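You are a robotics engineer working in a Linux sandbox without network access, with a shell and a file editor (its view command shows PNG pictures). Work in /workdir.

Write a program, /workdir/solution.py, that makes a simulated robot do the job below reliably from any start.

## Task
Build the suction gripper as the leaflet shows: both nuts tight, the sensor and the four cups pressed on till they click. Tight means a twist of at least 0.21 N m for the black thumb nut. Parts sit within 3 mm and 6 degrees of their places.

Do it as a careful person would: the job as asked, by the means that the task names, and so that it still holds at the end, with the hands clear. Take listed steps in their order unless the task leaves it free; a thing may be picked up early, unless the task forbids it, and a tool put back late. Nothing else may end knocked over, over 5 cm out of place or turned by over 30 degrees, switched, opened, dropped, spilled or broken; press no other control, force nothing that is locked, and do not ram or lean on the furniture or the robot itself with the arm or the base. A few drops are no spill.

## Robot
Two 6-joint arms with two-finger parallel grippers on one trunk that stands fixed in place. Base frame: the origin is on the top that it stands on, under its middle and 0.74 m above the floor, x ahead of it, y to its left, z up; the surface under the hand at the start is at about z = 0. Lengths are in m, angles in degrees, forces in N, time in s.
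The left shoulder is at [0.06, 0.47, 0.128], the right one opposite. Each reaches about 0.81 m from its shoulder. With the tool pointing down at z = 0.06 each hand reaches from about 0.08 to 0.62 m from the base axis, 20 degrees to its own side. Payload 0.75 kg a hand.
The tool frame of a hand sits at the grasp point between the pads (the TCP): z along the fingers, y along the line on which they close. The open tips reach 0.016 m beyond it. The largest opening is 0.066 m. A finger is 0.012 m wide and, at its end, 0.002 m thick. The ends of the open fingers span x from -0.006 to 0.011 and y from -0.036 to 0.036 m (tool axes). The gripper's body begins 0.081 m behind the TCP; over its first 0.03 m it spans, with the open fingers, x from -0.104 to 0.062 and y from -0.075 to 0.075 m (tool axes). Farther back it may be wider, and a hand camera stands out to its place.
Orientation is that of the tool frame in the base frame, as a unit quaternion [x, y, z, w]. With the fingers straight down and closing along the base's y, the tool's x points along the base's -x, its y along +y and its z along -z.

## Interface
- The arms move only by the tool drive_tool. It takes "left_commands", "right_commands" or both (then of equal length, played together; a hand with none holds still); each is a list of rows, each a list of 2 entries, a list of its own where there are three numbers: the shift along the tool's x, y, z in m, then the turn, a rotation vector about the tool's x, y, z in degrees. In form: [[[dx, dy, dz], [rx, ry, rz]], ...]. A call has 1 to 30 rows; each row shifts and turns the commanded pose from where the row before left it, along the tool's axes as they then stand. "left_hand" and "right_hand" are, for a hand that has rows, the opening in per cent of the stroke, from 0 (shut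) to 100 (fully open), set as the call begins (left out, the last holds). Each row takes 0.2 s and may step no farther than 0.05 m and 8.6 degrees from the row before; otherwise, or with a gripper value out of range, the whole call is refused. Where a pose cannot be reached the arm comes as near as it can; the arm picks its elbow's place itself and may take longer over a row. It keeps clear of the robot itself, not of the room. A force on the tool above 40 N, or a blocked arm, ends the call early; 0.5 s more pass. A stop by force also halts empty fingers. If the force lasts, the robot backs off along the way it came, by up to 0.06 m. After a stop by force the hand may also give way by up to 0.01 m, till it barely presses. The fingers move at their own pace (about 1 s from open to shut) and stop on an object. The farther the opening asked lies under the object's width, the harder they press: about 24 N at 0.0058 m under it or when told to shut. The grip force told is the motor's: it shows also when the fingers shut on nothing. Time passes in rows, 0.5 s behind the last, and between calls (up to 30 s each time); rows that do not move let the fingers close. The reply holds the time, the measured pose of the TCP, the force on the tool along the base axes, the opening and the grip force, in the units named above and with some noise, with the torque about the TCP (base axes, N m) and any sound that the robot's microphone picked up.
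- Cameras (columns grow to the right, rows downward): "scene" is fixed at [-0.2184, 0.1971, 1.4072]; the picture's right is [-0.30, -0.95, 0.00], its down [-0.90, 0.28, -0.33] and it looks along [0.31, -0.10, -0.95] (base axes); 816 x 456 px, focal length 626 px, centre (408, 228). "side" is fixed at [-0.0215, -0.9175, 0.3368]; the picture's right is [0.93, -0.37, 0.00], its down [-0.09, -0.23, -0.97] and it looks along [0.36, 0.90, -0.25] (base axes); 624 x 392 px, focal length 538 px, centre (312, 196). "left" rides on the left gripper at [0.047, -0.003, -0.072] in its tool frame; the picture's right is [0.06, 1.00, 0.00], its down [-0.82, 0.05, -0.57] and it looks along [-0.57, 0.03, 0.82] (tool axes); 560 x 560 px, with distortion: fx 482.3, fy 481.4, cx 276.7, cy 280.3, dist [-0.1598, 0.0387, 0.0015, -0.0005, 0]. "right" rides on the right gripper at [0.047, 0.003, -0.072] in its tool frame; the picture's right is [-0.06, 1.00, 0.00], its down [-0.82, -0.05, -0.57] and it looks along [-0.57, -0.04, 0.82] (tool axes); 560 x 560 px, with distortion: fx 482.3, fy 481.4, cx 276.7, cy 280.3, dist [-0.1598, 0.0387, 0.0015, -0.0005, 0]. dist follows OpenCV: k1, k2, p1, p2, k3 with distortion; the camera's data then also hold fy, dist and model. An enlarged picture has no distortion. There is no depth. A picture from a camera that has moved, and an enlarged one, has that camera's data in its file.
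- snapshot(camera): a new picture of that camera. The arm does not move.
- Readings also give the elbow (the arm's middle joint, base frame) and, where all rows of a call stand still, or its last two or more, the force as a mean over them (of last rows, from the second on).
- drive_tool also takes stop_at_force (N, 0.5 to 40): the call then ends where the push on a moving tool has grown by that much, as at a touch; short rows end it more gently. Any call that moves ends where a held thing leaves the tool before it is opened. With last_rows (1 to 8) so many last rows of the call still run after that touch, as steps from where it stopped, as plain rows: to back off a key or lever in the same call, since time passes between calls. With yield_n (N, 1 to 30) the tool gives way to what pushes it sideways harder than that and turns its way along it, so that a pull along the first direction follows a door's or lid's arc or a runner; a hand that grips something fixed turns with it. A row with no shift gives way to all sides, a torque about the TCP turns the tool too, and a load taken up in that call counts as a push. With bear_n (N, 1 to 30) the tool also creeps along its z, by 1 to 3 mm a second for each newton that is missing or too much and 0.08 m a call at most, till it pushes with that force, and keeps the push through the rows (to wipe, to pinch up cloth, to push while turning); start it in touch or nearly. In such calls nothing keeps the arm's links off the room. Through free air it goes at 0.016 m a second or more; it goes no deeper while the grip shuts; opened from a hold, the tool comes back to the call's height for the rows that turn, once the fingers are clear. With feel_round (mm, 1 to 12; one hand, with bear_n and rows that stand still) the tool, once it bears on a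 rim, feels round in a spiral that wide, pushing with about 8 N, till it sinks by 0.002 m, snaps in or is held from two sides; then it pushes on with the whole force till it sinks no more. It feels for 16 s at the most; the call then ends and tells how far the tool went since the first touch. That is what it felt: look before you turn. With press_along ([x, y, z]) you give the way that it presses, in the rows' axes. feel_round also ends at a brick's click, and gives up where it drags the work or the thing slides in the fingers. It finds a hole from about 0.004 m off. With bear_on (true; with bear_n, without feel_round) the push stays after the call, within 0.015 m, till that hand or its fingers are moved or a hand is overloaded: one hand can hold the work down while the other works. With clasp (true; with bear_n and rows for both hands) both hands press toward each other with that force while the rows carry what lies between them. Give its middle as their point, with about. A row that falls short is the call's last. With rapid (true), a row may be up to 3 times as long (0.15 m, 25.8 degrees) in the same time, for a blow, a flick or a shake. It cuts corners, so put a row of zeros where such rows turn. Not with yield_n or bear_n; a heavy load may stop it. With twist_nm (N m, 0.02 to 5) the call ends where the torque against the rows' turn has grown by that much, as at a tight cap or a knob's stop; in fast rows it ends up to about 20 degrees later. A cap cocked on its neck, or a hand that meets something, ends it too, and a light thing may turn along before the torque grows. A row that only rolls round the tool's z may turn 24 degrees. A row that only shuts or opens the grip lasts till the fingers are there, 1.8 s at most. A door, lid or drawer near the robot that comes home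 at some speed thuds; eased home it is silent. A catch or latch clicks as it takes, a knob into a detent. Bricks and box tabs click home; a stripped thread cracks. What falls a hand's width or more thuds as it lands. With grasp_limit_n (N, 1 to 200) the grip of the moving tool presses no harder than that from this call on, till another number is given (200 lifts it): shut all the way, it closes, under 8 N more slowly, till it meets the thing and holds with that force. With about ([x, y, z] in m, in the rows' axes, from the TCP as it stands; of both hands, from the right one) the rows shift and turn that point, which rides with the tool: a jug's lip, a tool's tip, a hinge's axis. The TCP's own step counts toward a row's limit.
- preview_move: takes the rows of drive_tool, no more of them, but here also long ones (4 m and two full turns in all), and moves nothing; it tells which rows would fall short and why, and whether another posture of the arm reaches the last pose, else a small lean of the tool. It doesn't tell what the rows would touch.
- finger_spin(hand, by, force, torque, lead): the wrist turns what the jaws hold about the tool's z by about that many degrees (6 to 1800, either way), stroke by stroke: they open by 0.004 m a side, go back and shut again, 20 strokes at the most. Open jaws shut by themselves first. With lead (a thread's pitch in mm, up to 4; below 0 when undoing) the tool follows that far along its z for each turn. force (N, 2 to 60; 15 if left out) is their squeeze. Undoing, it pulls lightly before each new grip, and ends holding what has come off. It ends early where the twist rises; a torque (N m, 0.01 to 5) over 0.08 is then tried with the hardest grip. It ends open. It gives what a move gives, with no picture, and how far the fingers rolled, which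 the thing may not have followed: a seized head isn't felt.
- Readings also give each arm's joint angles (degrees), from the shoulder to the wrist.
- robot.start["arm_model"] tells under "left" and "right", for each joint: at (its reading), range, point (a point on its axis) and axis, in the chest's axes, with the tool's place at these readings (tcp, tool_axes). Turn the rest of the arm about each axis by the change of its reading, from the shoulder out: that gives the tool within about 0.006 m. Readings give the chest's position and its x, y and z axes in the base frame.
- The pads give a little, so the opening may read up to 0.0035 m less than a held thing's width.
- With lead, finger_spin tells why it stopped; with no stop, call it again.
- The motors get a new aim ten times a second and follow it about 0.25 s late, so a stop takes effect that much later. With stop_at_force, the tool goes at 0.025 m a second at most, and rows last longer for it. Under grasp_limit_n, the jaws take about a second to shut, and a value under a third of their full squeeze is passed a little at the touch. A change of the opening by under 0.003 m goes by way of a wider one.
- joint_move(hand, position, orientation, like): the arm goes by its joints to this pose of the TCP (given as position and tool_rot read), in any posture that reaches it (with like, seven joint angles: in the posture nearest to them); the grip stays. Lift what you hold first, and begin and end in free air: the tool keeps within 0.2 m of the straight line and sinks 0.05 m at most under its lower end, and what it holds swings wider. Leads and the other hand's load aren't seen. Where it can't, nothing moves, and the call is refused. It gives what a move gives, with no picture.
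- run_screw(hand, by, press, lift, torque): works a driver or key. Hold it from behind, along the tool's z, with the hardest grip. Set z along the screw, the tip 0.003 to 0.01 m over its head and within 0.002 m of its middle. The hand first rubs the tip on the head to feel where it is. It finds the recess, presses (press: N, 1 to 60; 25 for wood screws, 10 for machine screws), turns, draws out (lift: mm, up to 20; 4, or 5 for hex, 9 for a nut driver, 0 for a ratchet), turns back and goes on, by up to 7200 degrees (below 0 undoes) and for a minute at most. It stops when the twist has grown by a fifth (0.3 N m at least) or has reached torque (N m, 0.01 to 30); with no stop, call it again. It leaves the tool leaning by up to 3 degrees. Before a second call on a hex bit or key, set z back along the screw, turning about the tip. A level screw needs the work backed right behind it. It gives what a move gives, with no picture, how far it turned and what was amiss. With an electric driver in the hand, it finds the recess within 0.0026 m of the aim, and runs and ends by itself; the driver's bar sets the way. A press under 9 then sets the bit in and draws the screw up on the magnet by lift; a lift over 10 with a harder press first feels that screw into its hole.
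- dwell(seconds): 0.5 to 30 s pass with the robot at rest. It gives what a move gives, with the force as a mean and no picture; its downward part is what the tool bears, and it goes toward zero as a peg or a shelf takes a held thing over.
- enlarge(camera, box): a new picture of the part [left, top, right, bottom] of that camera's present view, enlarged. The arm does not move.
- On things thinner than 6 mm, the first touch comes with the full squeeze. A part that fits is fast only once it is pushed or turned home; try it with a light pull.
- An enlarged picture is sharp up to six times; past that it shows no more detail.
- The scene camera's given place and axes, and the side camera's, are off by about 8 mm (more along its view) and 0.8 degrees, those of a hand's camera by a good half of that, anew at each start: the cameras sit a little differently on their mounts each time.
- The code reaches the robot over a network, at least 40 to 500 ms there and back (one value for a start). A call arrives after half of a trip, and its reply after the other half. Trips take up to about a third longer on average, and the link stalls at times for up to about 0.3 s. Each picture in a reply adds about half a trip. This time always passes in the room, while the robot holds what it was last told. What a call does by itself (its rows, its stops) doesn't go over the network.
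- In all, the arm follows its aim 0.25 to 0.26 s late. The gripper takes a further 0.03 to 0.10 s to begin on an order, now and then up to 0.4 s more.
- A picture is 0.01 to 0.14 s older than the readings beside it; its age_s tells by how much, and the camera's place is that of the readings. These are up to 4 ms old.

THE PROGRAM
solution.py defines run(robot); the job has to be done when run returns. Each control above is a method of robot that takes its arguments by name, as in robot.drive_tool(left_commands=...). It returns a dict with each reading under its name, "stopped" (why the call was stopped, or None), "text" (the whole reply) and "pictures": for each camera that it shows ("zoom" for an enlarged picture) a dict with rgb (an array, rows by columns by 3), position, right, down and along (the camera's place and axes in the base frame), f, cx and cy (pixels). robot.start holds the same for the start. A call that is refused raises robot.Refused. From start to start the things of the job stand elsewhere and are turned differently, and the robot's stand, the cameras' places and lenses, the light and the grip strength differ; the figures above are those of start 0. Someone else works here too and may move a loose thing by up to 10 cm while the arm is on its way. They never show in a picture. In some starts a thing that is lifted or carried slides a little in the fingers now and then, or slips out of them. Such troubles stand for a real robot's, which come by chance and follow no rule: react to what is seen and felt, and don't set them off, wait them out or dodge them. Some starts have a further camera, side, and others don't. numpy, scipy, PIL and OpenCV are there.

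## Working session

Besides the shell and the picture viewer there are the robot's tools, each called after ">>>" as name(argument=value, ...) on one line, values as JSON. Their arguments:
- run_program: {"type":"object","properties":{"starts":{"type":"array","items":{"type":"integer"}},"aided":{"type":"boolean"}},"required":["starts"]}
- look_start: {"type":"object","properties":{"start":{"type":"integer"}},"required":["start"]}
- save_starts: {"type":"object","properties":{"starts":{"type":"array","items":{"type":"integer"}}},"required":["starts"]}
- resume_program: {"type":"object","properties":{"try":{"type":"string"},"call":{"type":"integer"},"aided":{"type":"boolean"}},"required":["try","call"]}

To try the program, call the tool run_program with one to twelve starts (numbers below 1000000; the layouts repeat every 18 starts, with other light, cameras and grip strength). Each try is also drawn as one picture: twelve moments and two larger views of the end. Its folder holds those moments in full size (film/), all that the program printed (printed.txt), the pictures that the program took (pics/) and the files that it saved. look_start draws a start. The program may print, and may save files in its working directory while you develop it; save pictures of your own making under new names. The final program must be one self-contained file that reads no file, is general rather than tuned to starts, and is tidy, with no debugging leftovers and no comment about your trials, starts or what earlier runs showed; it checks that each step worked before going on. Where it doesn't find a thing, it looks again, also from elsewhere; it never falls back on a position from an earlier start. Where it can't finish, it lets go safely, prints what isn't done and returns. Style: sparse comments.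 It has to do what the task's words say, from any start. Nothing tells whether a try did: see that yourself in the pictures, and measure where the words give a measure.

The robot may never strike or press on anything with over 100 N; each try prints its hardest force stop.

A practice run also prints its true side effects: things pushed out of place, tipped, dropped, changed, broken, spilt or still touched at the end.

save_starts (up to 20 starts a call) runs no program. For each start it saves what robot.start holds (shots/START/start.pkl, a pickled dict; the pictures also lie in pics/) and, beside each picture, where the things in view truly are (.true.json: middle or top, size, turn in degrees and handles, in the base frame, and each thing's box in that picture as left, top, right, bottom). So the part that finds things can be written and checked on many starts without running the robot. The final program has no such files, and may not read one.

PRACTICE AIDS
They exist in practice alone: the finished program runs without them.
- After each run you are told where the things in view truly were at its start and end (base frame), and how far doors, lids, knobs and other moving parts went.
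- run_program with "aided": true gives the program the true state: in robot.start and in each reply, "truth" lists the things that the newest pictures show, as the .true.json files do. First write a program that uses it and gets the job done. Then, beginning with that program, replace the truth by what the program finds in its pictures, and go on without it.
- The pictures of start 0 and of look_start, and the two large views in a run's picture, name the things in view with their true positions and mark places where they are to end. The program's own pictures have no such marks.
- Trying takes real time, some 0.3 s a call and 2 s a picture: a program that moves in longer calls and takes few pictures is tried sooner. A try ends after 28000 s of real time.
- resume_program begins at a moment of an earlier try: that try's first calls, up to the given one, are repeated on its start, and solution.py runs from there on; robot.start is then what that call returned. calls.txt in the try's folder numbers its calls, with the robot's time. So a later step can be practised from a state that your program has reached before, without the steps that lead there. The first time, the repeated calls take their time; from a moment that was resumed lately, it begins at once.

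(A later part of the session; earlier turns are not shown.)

```bash
cd /workdir; cat dev/p9_job.py
```

```text
# ---------------------------------------------------------------- the job

RELAY_COST = 2.5
CLEAR = 40 * MM
TIGHT = 0.21
PINCHED = 26 * MM
FINGERTIP = (4.6, 0, 17)


def prices(reaches):
    return np.array([reach.cost + reach.grip.cost / 2 if reach else np.inf for reach in reaches])


def cheapest(reaches, what):
    if not any(reaches):
        raise Trouble("no way to reach " + what)
    return reaches[prices(reaches).argmin()]


class Job(Cell):
    def build(self):
        self.set_up()
        self.explore()
        for step in self.steps:
            while not all(seat.done for seat in step):
                stock = [part.middle() for part in self.loose if part.kind is step[0].kind] or [np.zeros(3)]
                self.complete(max((seat for seat in step if not seat.done),
                                  key=lambda seat: np.linalg.norm(self.place(seat)[:3, 3] - np.mean(stock, 0))))

    def complete(self, seat):
        for attempt in range(7):
            try:
                if attempt:
                    self.recover()
                if not seat.filled:
                    self.clear_under(seat)
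                    self.fit(self.fetch(seat), seat)
                if seat.kind not in CLICKING or self.unlatched():
                    self.review(seat)
                if seat.kind is NUT:
                    self.screw_down(seat)
                self.secure(seat)
                seat.done = True
                return
            except (Trouble, ValueError, self.robot.Refused) as trouble:
                reason = trouble
                for arm in self.arms:
                    arm.shunned += [] if arm.goal is None else [arm.goal]
        raise Hopeless("%s: %s" % (seat.kind.name, reason))

    def place(self, seat):
        return self.body() @ seat.pose()

    def reaches(self, kind, T, grips, without=None, focus=None, arms=None):
        rooms = [self.room(arm, without) for arm in arms or self.arms]
        return [room.reach(kind, T, grip, focus) for room in rooms for grip in grips]

    def plan(self, seat, parts):
        """Chooses a part and a way to take it; also tells how to set it down, if it cannot go straight to the seat."""
        kind = seat.kind
        ends = prices(self.reaches(kind, self.place(seat), kind.grips, focus=self.body()[:3, 3]))
        ends += np.tile(kind.fitting_costs, 2)
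        picks = [self.reaches(kind, part.T, kind.grips, part) for part in parts]
        taking = np.array([prices(pick) + 2 * part.failures for part, pick in zip(parts, picks)])
        part = parts[taking.min(1).argmin()]
        stops, risks, onward, via = [], [], ends, np.full((1, len(ends)), np.inf)
        for slant in kind.leans[kind.leans < 2]:
            if (taking + onward).min() < taking.min() + ends.min() + RELAY_COST * (1 + (slant > 0)) + 0.5:
                break
            for spot, attitude in itertools.product(self.free_spots(part), kind.attitudes(8)):
                if attitude[0] == slant:
                    stops.append(self.reaches(kind, kind.resting(spot, *attitude), kind.grips))
                    risks.append(RELAY_COST + 1.5 * (slant > 0))
            table = np.array([prices(stop) for stop in stops]).reshape(-1, len(ends))
            for _ in range(3 * bool(stops)):
                via = table + ((table + onward).min(1) + risks)[:, None]
                onward = np.minimum(ends, via.min(0))
        index, hold = np.unravel_index((taking + onward).argmin(), taking.shape)
        if not np.isfinite(taking[index, hold] + onward[hold]):
            return parts[index], None, None
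        return parts[index], picks[index][hold], stops[via[:, hold].argmin()][hold] if onward[hold] < ends[hold] else None

    def fetch(self, seat):
        """Gets a part into a hand that can take it to the seat, by way of the table if need be."""
        kind = seat.kind
        for _ in range(9):
            parts = [part for part in self.loose if part.kind is kind] or self.search(kind)
            part, pick, _ = self.plan(seat, parts)
            if not self.inspect(part, pick and pick.arm) or part.kind is not kind:
                continue
            _, pick, drop = self.plan(seat, [part])
            if not pick:
                self.make_room(part)
            elif self.grasp(part, pick):
                if not drop:
                    return pick.arm
                self.put(drop)
        raise Trouble("could not get hold of one")

    def move_aside(self, part):
        """Takes a part to a roomy place; tells whether there was a way to take it."""
        if part not in self.loose or not self.inspect(part):
            return False
        picks = self.reaches(part.kind, part.T, part.kind.grips, part)
        if any(picks):
            pick = cheapest(picks, "it")
            if self.grasp(part, pick):
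                self.set_aside(pick.arm)
        return any(picks)

    def make_room(self, part):
        others = sorted((other for other in self.loose if other is not part), key=lambda other: other.gap(part.middle()))
        if not any(self.move_aside(other) for other in others if other.gap(part.middle()) < 0.09):
            raise Trouble("no room to take it")

    def clear_under(self, seat):
        """Moves away the small parts that a cross arm would stand over."""
        if seat.kind is CROSS_ARM:
            roof = spatial.cKDTree(apply(self.place(seat), CROSS_ARM.model.skin)[:, :2])
            for part in list(self.loose):
                if part.kind is not CROSS_ARM and roof.query(apply(part.T, part.kind.model.skin)[:, :2])[0].min() < 20 * MM:
                    self.move_aside(part)

    def grasp(self, part, reach):
        """Takes a part up; tells False if it is no longer where it was seen."""
        arm, kind, point = reach.arm, part.kind, reach.grip.point
        part.failures += 1
        self.move(arm, arm.joints(shift(*CLEAR * reach.way) @ reach.tool), reach.opening)
        view = arm.mask_fingers(arm.view())
        match = fit_on_table(view, kind.model, part.T @ reach.spin, solids_of(self.things(part)), 2.5, 4)
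        if match.support < 0.26 or match.x @ match.x > 20:
            return False
        tool = match.T @ inverse(reach.grip.G)
        if reach.way[2] > 0.99:
            arm.approach(tool, point, 20 * MM, 1.5 * MM)
        else:
            arm.line(shift(*22 * MM * reach.way) @ tool, 6 * MM)
            arm.settle(shift(*22 * MM * reach.way) @ tool, point, 0, 1.5 * MM)
        arm.stroke(tool, point, 1.5 * MM * reach.way, 3 * MM, learn=0.5)
        if np.linalg.norm(arm.settle(tool, point, 0, 1 * MM, tries=4)) > 4.5 * MM:
            self.draw_back(arm, reach.way)
            raise Trouble("something is in the way of the fingers")
        arm.relax(3, opening=0, grasp_limit_n=200)
        if not -4.5 * MM < arm.opening - reach.grip.width < 2 * MM:
            self.let_go(arm, reach.opening, reach.way)
            raise Trouble("the fingers did not close on it")
        self.loose.remove(part)
        arm.grip = reach.grip
        arm.held = Part(kind, arm.squared(inverse(arm.tool()) @ match.T))
        self.draw_back(arm, reach.way)
        self.check_hold(arm, arm.view())
        return True

    def draw_back(self, arm, way=Z, length=CLEAR):
        if way[2] > 0.99:
            arm.stroke(arm.tool(), PAD, length * way, 4 * MM)
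        else:
            arm.line(shift(*length * way) @ arm.tool(), 4 * MM)

    def let_go(self, arm, opening, way=Z):
        arm.rest(2, opening=opening)
        arm.held = None
        self.draw_back(arm, way)

    def check_hold(self, arm, view):
        if arm.opening < arm.grip.width / 3:
            raise Trouble("it has slipped out")
        if not arm.see_held(view):
            raise Trouble("it has shifted in the fingers")

    def put(self, reach):
        """Sets the held part on the table."""
        arm, kind, T = reach.arm, reach.arm.held.kind, reach.tool @ reach.grip.G
        self.move(arm, arm.joints(shift(*CLEAR * reach.way) @ reach.tool))
        arm.see_held(arm.view())
        tool = T @ inverse(arm.held.T)
        arm.approach(tool, PAD, 6 * MM, 2.5 * MM)
        arm.stroke(tool, PAD, -1.5 * MM * Z, 1.5 * MM)
        self.loose.append(Part(kind, T))
        self.let_go(arm, reach.opening, reach.way)

    def set_aside(self, arm):
        kind = arm.held.kind
        spots = self.free_spots(Part(kind, arm.tool() @ arm.held.T))
        for grip, slant in itertools.product((arm.grip._replace(G=arm.held.T), arm.grip), kind.leans):
            drops = [drop for spot in spots for attitude in kind.attitudes(8) if attitude[0] == slant
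                     for drop in self.reaches(kind, kind.resting(spot, *attitude), [grip], arms=[arm])]
            if any(drops):
                arm.held.T = grip.G
                return self.put(cheapest(drops, "the table"))
        raise Trouble("no place to set it down")

    def sight(self, arm, seat, free=True):
        """Measures the held part and the seat in one picture; gives the seat's pose, or None."""
        view = arm.view()
        self.check_hold(arm, view)
        arm.mask_fingers(view)
        match = self.calibration.observe(arm, view, arm.in_hand(), learn=free)
        return arm.camera() @ match.T @ seat.pose() if match.good else None

    def fit(self, arm, seat):
        """Takes the held part to its seat, slides it on, and presses it if it is one that clicks."""
        kind, latched = seat.kind, self.ear.latched
        reach = cheapest(self.reaches(kind, self.place(seat), [arm.grip._replace(G=arm.held.T)],
                                      focus=self.body()[:3, 3], arms=[arm]), "its seat")
        over = arm.joints(shift(z=kind.travel + 25 * MM) @ reach.tool)
        self.move(arm, self.room(arm).raised(over, reach.tool[2, 3] + 0.15 - seat.pose()[2, 3]))
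        self.calibration.loosen(1 * MM, 0.7 * DEG)
        T = self.sight(arm, seat)
        if T is None:
            raise Trouble("the body is not where it was")

        def look(free):
            seen = self.sight(arm, seat, free)
            T[:] = T if seen is None else seen

        def goal(height=0.0):
            return shift(z=height) @ T @ reach.spin @ inverse(arm.held.T)

        def foot():
            return (arm.held.T @ inverse(reach.spin))[:3, 3]

        def miss():
            return apply(arm.tool(), foot()) - T[:3, 3]

        def reached(depth):
            return self.ear.latched > latched or miss()[2] < kind.travel - depth and np.hypot(*miss()[:2]) < 5 * MM

        def sink(depth, least):
            if not reached(least):
                arm.stroke(goal(), foot(), (kind.travel - depth) * Z, 1.5 * MM)
                if kind is SPRING:
                    look(False)
            if not reached(least):
                arm.feel_round(4 * MM)
                if self.ear.latched == latched:
                    look(False)
            return reached(least)

        upright_at = 27 * MM * (kind is SPRING)
        for _ in range(5):
            arm.approach(goal(upright_at), foot(), kind.travel - upright_at + 14 * MM, 2.5 * MM)
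            look(True)
            arm.stroke(goal(), foot(), (kind.travel + 4 * MM) * Z, learn=0.5)
            arm.settle(goal(), foot(), kind.travel + 4 * MM, 0.55 * MM)
            if all(sink(*stage) for stage in kind.stages):
                break
            self.draw_back(arm, length=max(kind.travel - miss()[2], 0) + 18 * MM)
        else:
            raise Trouble("it does not go on")
        if kind in (CROSS_ARM, SPRING):
            arm.stroke(goal(), foot(), (2 if kind is SPRING else -2) * MM * Z, 2 * MM)
        if kind is CROSS_ARM:
            for angle in (2, -2, 3.5, -3.5):
                if miss()[2] > 2.5 * MM:
                    arm.stroke(nudge(goal(), np.r_[0, 0, 0, Z * angle * DEG], T[:3, 3]), foot(), -2 * MM * Z)
        self.fill(seat)
        self.last_seen[kind] = T[:3, 3] * (1, 1, 0)
        if kind in CLICKING:
            self.press_till_click(arm, foot(), (6, 9, 11.5, 14))
        self.let_go(arm, reach.opening)

    def unlatched(self):
        return sum(seat.filled and seat.kind in CLICKING for seat in self.seats) > self.ear.latched

    def press_till_click(self, arm, point, forces):
        latched, start = self.ear.latched, apply(arm.tool(), point)
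        for force in forces:
            if self.unlatched() and self.ear.latched == latched and np.linalg.norm(apply(arm.tool(), point) - start) < 6 * MM:
                arm.press(force, point)

    def secure(self, seat):
        """Presses on the parts that click, the nearest first, till each one has clicked and stayed."""
        for other in sorted(self.seats, key=lambda other: np.linalg.norm((other.pose() - seat.pose())[:3, 3])):
            if other.filled and other.kind in CLICKING and self.unlatched():
                self.push_home(other)
        if self.unlatched():
            raise Trouble("no click")

    def push_home(self, seat):
        """Presses on a part's top with the shut fingers."""
        pokes = grips(0, seat.kind.height / MM, range(-40, 41, 10), FINGERTIP)
        reach = cheapest(self.reaches(seat.kind, shift(z=4 * MM) @ self.place(seat), pokes, focus=self.body()[:3, 3]), "its top")
        arm, point = reach.arm, reach.grip.point
        self.move(arm, arm.joints(shift(z=30 * MM) @ reach.tool), 0)
        view = arm.mask_fingers(arm.view())
        self.calibration.observe(arm, view)
        tool = self.place(seat) @ reach.spin @ inverse(reach.grip.G)
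        arm.approach(tool, point, 4 * MM, 1 * MM)
        arm.stroke(tool, point, -3 * MM * Z)
        self.press_till_click(arm, point, (5, 8, 11, 14, 17, 20))
        self.draw_back(arm)

    def measure(self, seat, view, body, lift=0.0):
        """The pose of a seat's part in the body's frame, if it shows there; body is the body's pose in the view."""
        others = self.assembly(other for other in self.seats if other.filled and other is not seat)
        T = body @ shift(z=lift) @ seat.pose()
        modes = np.kron(np.eye(2), T[:3, :3]) * (0.8, 0.8, 3, 1.5, 1.5, 2) * POSE_UNITS
        match = locate(view, seat.kind.model, T, modes, others.solids.moved(body))
        return inverse(body) @ match.T if match.support > 0.27 else None

    def review(self, seat, screwed=False):
        """Checks by a picture that a part sits in its seat; a nut may stand higher till it is screwed down."""
        lift, play = (4 * MM, 6.5) if seat.kind is NUT and not screwed else (0, 5 if seat.kind is SPRING else 3)
        looks = 0
        for swing in (0, 60, -60, 120, -120):
            self.calibration.loosen(3 * MM, 2 * DEG)
            top = apply(self.place(seat), (seat.kind.height + 14 * MM) * Z)
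            arm = min(self.arms, key=lambda arm: np.linalg.norm(top - arm.shoulder))
            arm, view = self.look_at(top, 0.17, [arm], azimuth=bearing(top - arm.shoulder) + swing * DEG, tilt=18 * DEG)
            body = self.calibration.observe(arm, view)
            looks += body.good
            T = self.measure(seat, view, body.T, lift) if body.good else None
            if T is not None and (np.abs(difference(T, shift(z=lift) @ seat.pose())) < (3, 3, play, 6, 6, 6) * POSE_UNITS).all():
                if seat.kind is CROSS_ARM:
                    seat.offset = upright(T, seat.offset[2, 3])
                    self.fill(seat)
                return
        if looks < 3:
            raise Trouble("the body is not where it was")
        self.fill(seat, False)
        raise Trouble("it is not in its seat")

    def centre_on(self, arm, T):
        """Finds the nut near T and brings the tool onto its axis, with the open fingers round its head."""
        view = arm.mask_fingers(arm.view())
        for across in (1.5, 7):
            match = max((fit_on_table(view, KNOB, pose(about_z(a * DEG), T[:3, 3]), Solids(), across, 6) for a in (0, 15)),
                        key=lambda match: match.score)
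            if match.support > 0.35:
                break
        else:
            raise Trouble("the nut is out of sight")
        point = 11 * MM * Z
        R = turn(np.cross(arm.tool()[:3, 2], -Z)) @ arm.tool()[:3, :3]
        tool = pose(R, match.T[:3, 3] + 11.5 * MM * Z - R @ point)
        gap = np.abs(difference(tool, arm.tool()))
        if gap[2] > 10 * MM:
            arm.approach(tool, point, 2 * MM, 1 * MM)
        elif (gap > np.repeat([2, 1.2], 3) * POSE_UNITS).any():
            arm.stroke(tool, point, learn=0.5)
        arm.settle(tool, point, 0, 0.8 * MM, 1.5 * MM, tries=5)
        return match.T

    def spin(self, arm, pace, idle):
        """Turns the pinched nut on by one stroke, noting the twist of its free run; tells whether it resists."""
        for _ in range(3):
            reply = arm.roll(min(90 * DEG, 135 * DEG - arm.q[5]), pace, twist_nm=0.12)
            if reply["stopped"] or arm.twist > np.median(idle) + 0.15 or arm.opening < PINCHED:
                return True
            idle.append(arm.twist)
        return False

    def tighten(self, arm, friction):
        """Twists on in small steps; tells whether the nut has borne well over what makes it tight."""
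        twists = [0] * 5
        while len(twists) < 27 and arm.opening > PINCHED:
            arm.roll(1.5 * DEG)
            twists.append(arm.twist - friction)
            if np.mean(twists[-2:]) > 1.45 * TIGHT or np.mean(twists[-6:]) > 1.2 * TIGHT:
                return True
            if len(twists) > 14 and np.mean(twists[-4:]) < 0.3 * TIGHT:
                break
        return False

    def screw_down(self, seat):
        """Spins a nut down stroke by stroke and tightens it."""
        T = shift(z=5 * MM) @ self.place(seat)
        self.fill(seat, False)
        reaches = self.reaches(NUT, T, NUT.grips[:1], focus=self.body()[:3, 3])
        self.fill(seat)
        reach = cheapest(reaches, "the nut")
        arm, loose, idle = reach.arm, 44 * MM, [0.05]
        self.move(arm, np.r_[arm.joints(shift(z=27 * MM) @ reach.tool)[:5], -135 * DEG], loose)
        self.calibration.loosen(4 * MM, 4 * DEG)
        bottom, down = self.place(seat)[2, 3], np.array([0, 1, 0, 0, 0, 0])
        for _ in range(18):
            T = self.centre_on(arm, T)
            rest = T[2, 3] - bottom
            arm.send([arm.lead(arm.q + down * 0.25 * DEG * (rest > 6.9 * MM), down)] * 4, opening=0, grasp_limit_n=200)
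            start = arm.q[5]
            if self.spin(arm, (20 if rest > 2.2 * MM else 7) * DEG, idle) and arm.opening > PINCHED:
                if rest > 3.5 * MM:
                    arm.roll(max(start - arm.q[5], -120 * DEG))
                elif self.tighten(arm, max(np.median(idle), 0.04)):
                    break
            if arm.opening > PINCHED:
                arm.send([arm.lead(arm.q, -down)] * 2, opening=loose)
            else:
                self.let_go(arm, loose)
            arm.roll(-45 * DEG * ((arm.q[5] + 160 * DEG) // (45 * DEG)))
        else:
            raise Trouble("the nut does not get tight")
        self.let_go(arm, loose)
        self.review(seat, screwed=True)
        self.review(min(self.steps[0], key=lambda under: abs(under.offset[0, 3] - seat.offset[0, 3])))

    def recover(self):
        """Gets the hands clear and empty, and makes sure where the body stands."""
        for arm in self.arms:
            self.free_hand(arm)
        self.find_body()
        while self.dropped:
            self.survey(*self.look_at(self.dropped.pop(), 0.3))

    def free_hand(self, arm):
        arm.rest(opening=None if arm.held or arm.opening < 3 * MM else arm.opening + 8 * MM)
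        if arm.held and arm.opening < arm.grip.width / 3:
            self.dropped.append(arm.tool()[:3, 3] * (1, 1, 0))
            self.last_seen[arm.held.kind], arm.held = self.dropped[-1], None
        if self.room(arm).slack(arm.q, arm.opening) < 10 * MM:
            self.draw_back(arm)
        if arm.held:
            self.set_aside(arm)

    def find_body(self):
        for attempt in range(4):
            if attempt:
                self.park()
                x, y, yaw = self.calibration.x[-3:]
                seen = scan([self.scene()], self.calibration.model, (x - 0.13, x + 0.13), (y - 0.13, y + 0.13),
                            yaw + np.arange(-90, 90, 4) * DEG, 4 * MM)[0][1]
                self.calibration.x[-3:] = *seen[:2, 3], bearing(seen[:3, 0])
            self.calibration.loosen(*((18 * MM, 3 * DEG) if attempt else (5 * MM, 4 * DEG)))
            arm, view = self.look_at(self.body()[:3, 3] + 0.08 * Z, 0.25, tilt=8 * attempt * DEG)
            if self.calibration.observe(arm, view).good:
                return
        raise Trouble("the body is not to be found")

    def finish(self):
        """Leaves the hands empty and clear, and tells what is not done."""
        for arm in self.arms if self.calibration else ():
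            try:
                self.free_hand(arm)
                self.travel(arm, self.parking(arm))
            except (Trouble, ValueError, self.robot.Refused) as trouble:
                print("The %s hand is not parked: %s" % (arm.name, trouble))
        left = collections.Counter(seat.kind.name for seat in self.seats if not (seat.done and seat.filled))
        print("Not done: " + ", ".join("%d x %s" % (n, name) for name, n in left.items()) if left else "Done.")


def run(robot):
    job = Job(robot)
    try:
        job.build()
    except Exception as trouble:
        print("Stopped:", trouble)
    job.finish()
```

```bash
cd /workdir; cat dev/p5_arm.py
```

```text
# ---------------------------------------------------------------- the arms

class Trouble(Exception):
    """A step did not go as planned."""


class Hopeless(Exception):
    """There is no use in trying again."""


MOUNTS = {"left": pose(turn(np.array([-28.1, -26.45, 83.65]) * DEG), (0.0473, -0.0031, -0.0709)),
          "right": pose(turn(np.array([-26.9, -28.5, 90.2]) * DEG), (0.0473, 0.0033, -0.0714))}
POSE_UNITS = np.repeat([MM, DEG], 3)
MOUNT_DOUBT = np.diag(np.square([5.5, 5.5, 5.5, 0.5, 0.5, 0.5] * POSE_UNITS))
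WIDEST = 0.066
PAD = np.array([4.5, 0, 12]) * MM
STIFFNESS = np.array([43, 265, 227, 10.4, 37, 10.4])
JITTER = np.array([0.07, 0.07, 0.15, 0.07, 0.07, 0.07]) * DEG
# Joint offsets, sag under the arm's weight, and the set of the base and of the gripper.
ERROR_SIZES = np.r_[np.array([1.3, 0.7, 0.6, 2.2, 1.8, 3.5, 0.8, 0.8, 2.5]) * DEG,
                    np.repeat([1.0, 0.3, 1.2, 0.35], 3) * np.tile(POSE_UNITS, 2)]


def weight_levers(q):
    """How hard gravity pulls on each joint, as a lever in metres."""
    fore = about_y(q[1] + q[2])
    rolled = fore @ about_z(q[3])
    tool = rolled @ about_y(q[4])[:, 2]
    moment = 0.1 * np.cross(tool, -Z)
    elbow = 0.22 * fore[0, 2] + 0.55 * moment[1]
    return np.array([0, 0.28 * np.sin(q[1] + ELBOW_SET) + elbow, elbow, moment @ fore[:, 2], moment @ rolled[:, 1], 0])


def friction_band(q):
    """The middle and half width of the band in which an aim can lead the joints without moving them."""
    levers = weight_levers(q)
    middle = -np.array([0, 0.3, 0, 0, 0, 0]) - np.array([0, 2.6, 1.6, 11, 3, 0]) * levers
    half = np.array([0.11, 0.5, 0.45, 0.2, 0.2, 0.15]) + np.array([0, 1.0, 0, 0, 0, 0]) * np.abs(levers)
    return middle * DEG, half * DEG


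def cholesky(covariance):
    values, vectors = np.linalg.eigh(covariance / np.outer(POSE_UNITS, POSE_UNITS))
    return POSE_UNITS[:, None] * vectors * np.sqrt(np.maximum(values, 1e-6))


def derivative(function, x, sizes):
    """How a pose changes with each of its parameters."""
    base = function(x)
    return np.stack([difference(function(x + 0.01 * step), base) / (0.01 * step.sum()) for step in np.diag(sizes)], 1)


class Ear:
    """Counts the parts that have clicked home and not popped off again."""

    def __init__(self):
        self.latched = 0

    def hear(self, reply):
        sounds = str(reply.get("heard"))
        self.latched += sounds.count("snap") + sounds.count("click") - sounds.count("pop")
        return reply


class Arm:
    def __init__(self, robot, ear, name):
        self.robot, self.ear, self.name = robot, ear, name
        self.side = 1 if name == "left" else -1
        self.shoulder = np.array([0.06, 0.47 * self.side, 0.128])
        self.signs = np.array([-self.side, 1, 1, -self.side, 1, -self.side])
        self.errors = np.zeros(len(ERROR_SIZES))
        self.mount, self.mount_doubt = MOUNTS[name], MOUNT_DOUBT
        self.learnt = np.zeros((2, 6))
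        self.offsets, self.shunned = [], []
        self.aim = self.goal = None
        self.held = self.grip = None
        self.table_tones = []
        self.read(robot.start)

    def read(self, reply):
        q = np.delete(reply[self.name + "_joint angles"], 2) * DEG * self.signs
        told = pose(Rotation.from_quat(reply[self.name + "_tool_rot"]).as_matrix(), reply[self.name + "_position"])
        weights = 0.035 * DEG / (0.12 * POSE_UNITS)
        J = jacobian(q, self.shoulder) * weights[:, None]
        miss = difference(told, forward(q, self.shoulder)) * weights
        self.q = q + np.linalg.solve(J.T @ J + np.eye(6), J.T @ miss)
        self.opening = reply[self.name + "_opening"]
        self.twist = reply[self.name + "_torque"][2]
        return reply

    def tool(self, q=None, errors=None):
        """Where the tool truly is at these readings."""
        q = self.q if q is None else q
        e = self.errors if errors is None else errors
        bent = q + e[:6] + np.array([0, e[6], e[7], e[8], e[8], 0]) * weight_levers(q) * (0, 2, 2, 1, 1, 0)
        return nudge(forward(bent, self.shoulder), e[9:15], self.shoulder) @ pose(turn(e[18:]), e[15:18])

    def camera(self):
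        return self.tool() @ self.mount

    def joints(self, T):
        """The readings at which the tool is truly at T."""
        q = backward(T, self.shoulder)
        for _ in range(3):
            if not np.isnan(q[0]):
                q = backward(T @ inverse(self.tool(q)) @ forward(q, self.shoulder), self.shoulder)
        return q

    def call(self, control, **arguments):
        aim, self.aim = self.aim, None
        reply = self.read(self.ear.hear(getattr(self.robot, control)(**arguments)))
        if not (reply["stopped"] or "bear_n" in arguments or "out of reach" in reply["text"]):
            self.aim = aim
        return reply

    def take_aim(self, q):
        """Sends the arm to known aims, which the rows that follow build on."""
        T = forward(q + friction_band(q)[0], self.shoulder)
        aim = backward(T, self.shoulder)
        reply = self.call("joint_move", hand=self.name, position=T[:3, 3].tolist(),
                          orientation=Rotation.from_matrix(T[:3, :3]).as_quat().tolist(),
                          like=np.insert(aim * self.signs / DEG, 2, 0).tolist())
        self.aim = None if reply["stopped"] else aim

    def known_aim(self):
        """The aim, taken anew if a stop or a search has changed it."""
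        if self.aim is None:
            self.take_aim(self.q)
        if self.aim is None:
            raise Trouble("the %s arm is blocked" % self.name)
        return self.aim

    def send(self, aims, opening=None, **options):
        rows, last = [], self.known_aim()
        for aim in aims:
            for count in range(1, 60):
                poses = [forward(via, self.shoulder) for via in np.linspace(last, aim, count + 1)]
                moves = np.array([difference(inverse(a) @ b, np.eye(4)) for a, b in zip(poses, poses[1:])]).reshape(-1, 2, 3)
                if (np.linalg.norm(moves, axis=2) < (0.045, 7.8 * DEG)).all():
                    break
            rows += (moves / [[1], [DEG]]).tolist()
            last = aim
        self.aim = last
        return self.drive(rows, opening, **options)

    def drive(self, rows, opening=None, **options):
        if opening is not None:
            options[self.name + "_hand"] = float(np.clip(100 * opening / WIDEST, 0, 100))
        for first in range(0, len(rows), 30):
            reply = self.call("drive_tool", **{self.name + "_commands": rows[first:first + 30]}, **options)
            if reply["stopped"]:
                break
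        return reply

    def lead(self, q, way):
        """The aim that drags each joint to q, moving the way given (-1 to 1)."""
        middle, half = friction_band(q)
        down, up = middle - half + self.learnt[0], middle + half + self.learnt[1]
        return q + (up + down) / 2 + way * (up - down) / 2

    def follow(self, path, learn=0.0, **options):
        """Drives through joint readings, one row each, allowing for sag and friction."""
        start = self.q
        middle, half = friction_band(start)
        if self.aim is not None and (np.abs(self.aim - start - middle) > half + 1.2 * DEG).any():
            self.aim = None
        steps = np.diff([start] + list(path), axis=0)
        share = np.linalg.norm(steps, axis=1, keepdims=True)
        ways = np.clip(steps * share.sum() / np.maximum(share, 1e-9) / (0.06 * DEG), -1, 1)
        for row in range(1, len(ways)):
            ways[row] = ways[row] if share[row] > 1e-9 else ways[row - 1]
        reply = self.send([self.lead(q, way) for q, way in zip(path, ways)], **options)
        if learn and not reply["stopped"]:
            miss = np.clip(path[-1] - self.q, -0.6 * DEG, 0.6 * DEG)
            stuck = np.abs(self.q - start) < 0.3 * np.abs(path[-1] - start)
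            self.learnt += np.where(stuck, miss + 0.04 * DEG * ways[-1], learn * miss) * [ways[-1] < -0.9, ways[-1] > 0.9]
            self.learnt = np.clip(self.learnt, -0.7 * DEG, 0.7 * DEG)
        return reply

    def paces(self, a, b, length, angle):
        """How many steps it takes between two postures if none is to be longer than these."""
        far = np.linalg.norm(forward(a, self.shoulder)[:3, 3] - forward(b, self.shoulder)[:3, 3])
        return int(max(far / length, np.abs(b - a).max() / angle)) + 1

    def travel(self, path, **options):
        """Drives through postures, easing in at each."""
        rows = []
        for a, b in zip([self.q] + path, path):
            if not np.array_equal(a, b):
                count = self.paces(a, b, 35 * MM, 7 * DEG)
                rows += [a + (b - a) * share / count for share in [*range(1, count), count - 0.35, count]]
        return self.follow(rows + [path[-1]], **options)

    def line(self, T, pace, learn=0.0, **options):
        """Moves the tool straight to T, by so many metres a row."""
        start = self.tool()
        gap = difference(T, start)
        count = int(max(np.linalg.norm(gap[:3]), 0.15 * np.linalg.norm(gap[3:])) / pace) + 1
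        shares = np.linspace(0, 1, count + 1)[1:]
        if pace > 4 * MM and count > 1:
            shares = np.r_[shares[:-1], 1 - np.array([0.4, 0.12, 0]) / count]
        path = [self.joints(nudge(start, gap * share)) for share in shares]
        if np.isnan(path).any():
            raise Trouble("out of reach")
        return self.follow(path, learn, **options)

    def rest(self, rows=1, **options):
        return self.drive([[[0, 0, 0], [0, 0, 0]]] * rows, **options)

    def relax(self, rows=1, **options):
        """Takes the aim back to the middle of the friction band, so that the arm neither creeps nor presses."""
        return self.send([self.lead(self.q, 0)] * rows, **options)

    def bring(self, q, point, place, R):
        """Readings near q that put a point of the tool at a place with the elbow left alone, the tool nearly at R."""
        q, free = q.copy(), [0, 1, 3, 4, 5]
        weights = np.repeat([1 / (0.02 * MM), 1 / DEG], 3)
        for _ in range(3):
            now, J = self.tool(q), jacobian(q, self.shoulder)
            J[:3] += np.cross(J[3:].T, now[:3, :3] @ point).T
            wish = np.r_[place - apply(now, point), turn_vector(R @ now[:3, :3].T)]
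            q[free] += np.linalg.lstsq(J[:, free] * weights[:, None], wish * weights, rcond=None)[0]
        return q

    def stroke(self, T, point, offset=np.zeros(3), pace=2 * MM, learn=0.0, **options):
        """Takes a point of the tool to where T puts it, plus an offset; the elbow, which jitters most, stays still."""
        start, goal = apply(self.tool(), point), apply(T, point) + offset
        count = int(np.linalg.norm(goal - start) / pace) + 1
        path = [self.q]
        for share in np.linspace(0, 1, count + 1)[1:]:
            place = start + (goal - start) * share
            if not offset[:2].any() and goal[2] < start[2]:
                place[:2] = goal[:2]
            path.append(self.bring(path[-1], point, place, T[:3, :3]))
        return self.follow(path[1:], learn, **options)

    def approach(self, T, point, height, across, **options):
        """Brings a point of the tool to a height over where T puts it, coming from above."""
        q = self.bring(self.joints(T), point, apply(T, point) + (height + 8 * MM) * Z, T[:3, :3])
        if not np.isfinite(q).all():
            raise Trouble("out of reach")
        count = self.paces(self.q, q, 8 * MM, 4 * DEG)
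        self.follow([*np.linspace(self.q, q, count + 1)[1:], q], 0.3, **options)
        self.stroke(T, point, height * Z, learn=0.5)
        return self.settle(T, point, height, across)

    def roll(self, angle, pace=23.9 * DEG, **options):
        """Turns the last joint alone, by so much a row."""
        count = int(abs(angle) / pace) + 1
        if self.aim is not None:
            self.aim = self.aim + np.r_[np.zeros(5), angle]
        return self.drive([[[0, 0, 0], [0, 0, angle / count / DEG]]] * count, **options)

    def feel_round(self, width):
        """Lets a held part that bears on a rim seek its hole."""
        return self.rest(3, bear_n=4, feel_round=width / MM, press_along=(-self.tool()[2, :3]).tolist())

    def press(self, force, point, rows=4, **options):
        """Pushes straight down at a point of the tool, by the aims that make the joints' springs bear that force."""
        J = jacobian(self.q, self.shoulder)
        load = -force * (J[2] + np.cross(J[3:].T, self.tool()[:3, :3] @ point)[:, 2])
        aim = self.lead(self.q, np.array([0, 1, 0, 0, 0, 0])) + load / STIFFNESS
        return self.send(list(np.linspace(self.known_aim(), aim, rows + 1)[1:]) + [aim], **options)

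    def settle(self, T, point, height, across, along=1.2 * MM, tries=8):
        """Corrects till a point of the tool stands so high over where T puts it; tells what is left."""
        for attempt in range(tries + 1):
            miss = apply(T, point) + height * Z - apply(self.tool(), point)
            if np.hypot(*miss[:2]) < across and abs(miss[2]) < along or attempt == tries:
                return miss
            J = jacobian(self.q, self.shoulder)
            J[:3] += np.cross(J[3:].T, self.tool()[:3, :3] @ point).T
            scale = np.array([across, across, along, *[0.7 * DEG] * 3])
            wish = np.r_[miss, np.zeros(3)] / scale
            self.follow([self.q + sparse_step(J / scale[:, None], wish)], learn=0.4)

    def view(self):
        view = View(self.ear.hear(self.robot.snapshot(camera=self.name))["pictures"][self.name])
        # The picture is newer than the readings; its stated place tells how far the arm has crept since.
        self.offsets.append(view.camera[:3, 3] - (forward(self.q, self.shoulder) @ MOUNTS[self.name])[:3, 3])
        crept = self.offsets[-1] - np.median(self.offsets, 0) * (1, 1, 0)
        J = jacobian(self.q, self.shoulder)[:3, :3]
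        self.q = self.q + np.r_[np.linalg.solve(J.T @ J + 0.003 * np.eye(3), J.T @ crept), 0, 0, 0]
        view.camera = self.camera()
        return view

    def mask_fingers(self, view):
        mask = False
        for side in (-1, 1):
            hull = apply(inverse(self.mount), finger_points(FINGER_HULL, self.opening, side))
            mask |= view.shadow(np.vstack([np.linspace(a, b, 12) for a, b in itertools.combinations(hull, 2)]))
        view.ignore(grown(mask, 3))
        return view

    def in_hand(self):
        """The solids of the fingers and of what they hold, in the camera's frame."""
        solids = fingers_model(self.opening).solids
        if self.held:
            solids += self.held.kind.model.solids.moved(self.held.T)
        return solids.moved(inverse(self.mount))

    def squared(self, T):
        """The pose T of the held part, as the shut fingers centre it and square it between them."""
        G, point = self.grip.G, self.grip.point
        error = shift(*-point) @ T @ inverse(G) @ shift(*point)
        return nudge(G, difference(error, np.eye(4)) * (1, 0, 1, 0, 1, 0), point)

    def see_held(self, view):
        """Measures how the held part sits in the fingers; tells whether it is there."""
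        fingers = fingers_model(self.opening + 0.6 * MM).solids.moved(inverse(self.mount))
        to_camera, kind = inverse(self.mount), self.held.kind
        lever = np.eye(6)
        lever[:3, 3:] = np.cross(np.eye(3), to_camera[:3, :3] @ (self.held.T[:3, 3] - PAD)).T
        for sizes in ((2, 0.7, 2, 1.5, 4, 1.5), (5, 1, 5, 3, 14, 3), (5, 2, 5, 7, 14, 7)):
            modes = lever @ np.kron(np.eye(2), to_camera[:3, :3]) * sizes * POSE_UNITS
            match = locate(view, kind.model, to_camera @ self.squared(self.held.T), modes, fingers)
            if match.support > 0.27 and match.x @ match.x < 16:
                self.held.T = self.mount @ match.T
                return True
        return False

    def see_fingers(self, view):
        """Refines the camera's place on the gripper by the fingers' outline, afresh if that fits better."""
        view.ignore(False)
        fresh = [(MOUNTS[self.name] @ shift(z=depth * MM), MOUNT_DOUBT) for depth in (0, 10, -10)]
        least = 0.52
        for mount, doubt in [(self.mount, self.mount_doubt)] + fresh:
            T = inverse(mount)
            lever = np.eye(6)
            lever[:3, 3:] = np.cross(np.eye(3), T[:3, 3]).T
            modes = cholesky(doubt)
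            match = locate(view, fingers_model(self.opening), T, lever @ modes)
            if match.support > least:
                least = match.support + 0.05
                self.mount = inverse(match.T)
                self.mount_doubt = modes @ np.linalg.inv(match.information + np.eye(6)) @ modes.T
        self.mask_fingers(view)


def sparse_step(J, wish):
    """The joint change that does most of what is wished with few joints, since each that moves adds jitter."""
    best = None
    for count in (1, 2, 3, 4):
        for chosen in map(list, itertools.combinations(range(6), count)):
            change = np.zeros(6)
            change[chosen] = np.linalg.lstsq(J[:, chosen], wish, rcond=None)[0]
            cost = np.sum(np.square(J @ change - wish)) + np.sum(np.square((J * JITTER)[:, chosen]))
            if best is None or cost < best[0]:
                best = cost, change
    return best[1]


class Calibration:
    """Estimates the errors of both arms and the place of the body from pictures of the body."""
    UNMODELLED = np.diag(np.square([0.3, 0.3, 0.5, 0.25, 0.25, 0.15] * POSE_UNITS))

    def __init__(self, arms, place):
        self.arms = arms
        self.model = BODY
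        self.sizes = np.r_[ERROR_SIZES, ERROR_SIZES, 18 * MM, 18 * MM, 3 * DEG]
        self.x, self.P = np.r_[np.zeros(2 * len(ERROR_SIZES)), place], np.diag(self.sizes ** 2)
        self.loosen(0, 0)

    def loosen(self, distance, angle):
        """Folds the sightings into the prior and allows that the body has moved since."""
        self.P[-3:, -3:] += np.diag(np.square([distance, distance, angle]))
        self.prior, self.sightings = (self.x, self.P), []

    def body(self, x=None):
        x = self.x if x is None else x
        return pose(about_z(x[-1]), (x[-3], x[-2], 0))

    def share(self, arm):
        return self.arms.index(arm) * len(ERROR_SIZES) + np.arange(len(ERROR_SIZES))

    def expect(self, arm, q):
        """The body's pose in the arm's camera, and its derivative."""
        def seen(y):
            return inverse(arm.tool(q, y[:-3]) @ arm.mount) @ self.body(y)

        used = np.r_[self.share(arm), -3:0]
        H = np.zeros((6, len(self.x)))
        H[:, used] = derivative(seen, self.x[used], self.sizes[used])
        return seen(self.x[used]), H

    def observe(self, arm, view, blockers=None, learn=True):
        T, H = self.expect(arm, arm.q)
        modes = cholesky(H @ self.P @ H.T + self.UNMODELLED)
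        match = locate(view, self.model, T, modes, blockers)
        match.good = match.support > 0.3 and match.support * match.count > 20 and match.x @ match.x < 40
        if match.good and learn:
            if len(self.sightings) > 14:
                self.loosen(0, 0)
            spread = modes @ np.linalg.inv(match.information + 0.02 * np.eye(6))
            self.sightings.append((arm, arm.q, nudge(match.T, spread @ match.x),
                                   np.linalg.inv(spread @ modes.T + self.UNMODELLED)))
            self.solve()
            view.camera = arm.camera()
        return match

    def solve(self):
        for _ in range(3):
            information = np.linalg.inv(self.prior[1])
            pull = information @ (self.prior[0] - self.x)
            for arm, q, seen, weight in self.sightings:
                T, H = self.expect(arm, q)
                information = information + H.T @ weight @ H
                pull = pull + H.T @ weight @ difference(seen, T)
            self.P = np.linalg.inv(information)
            self.x = self.x + self.P @ pull
        for arm in self.arms:
            arm.errors = self.x[self.share(arm)]
```

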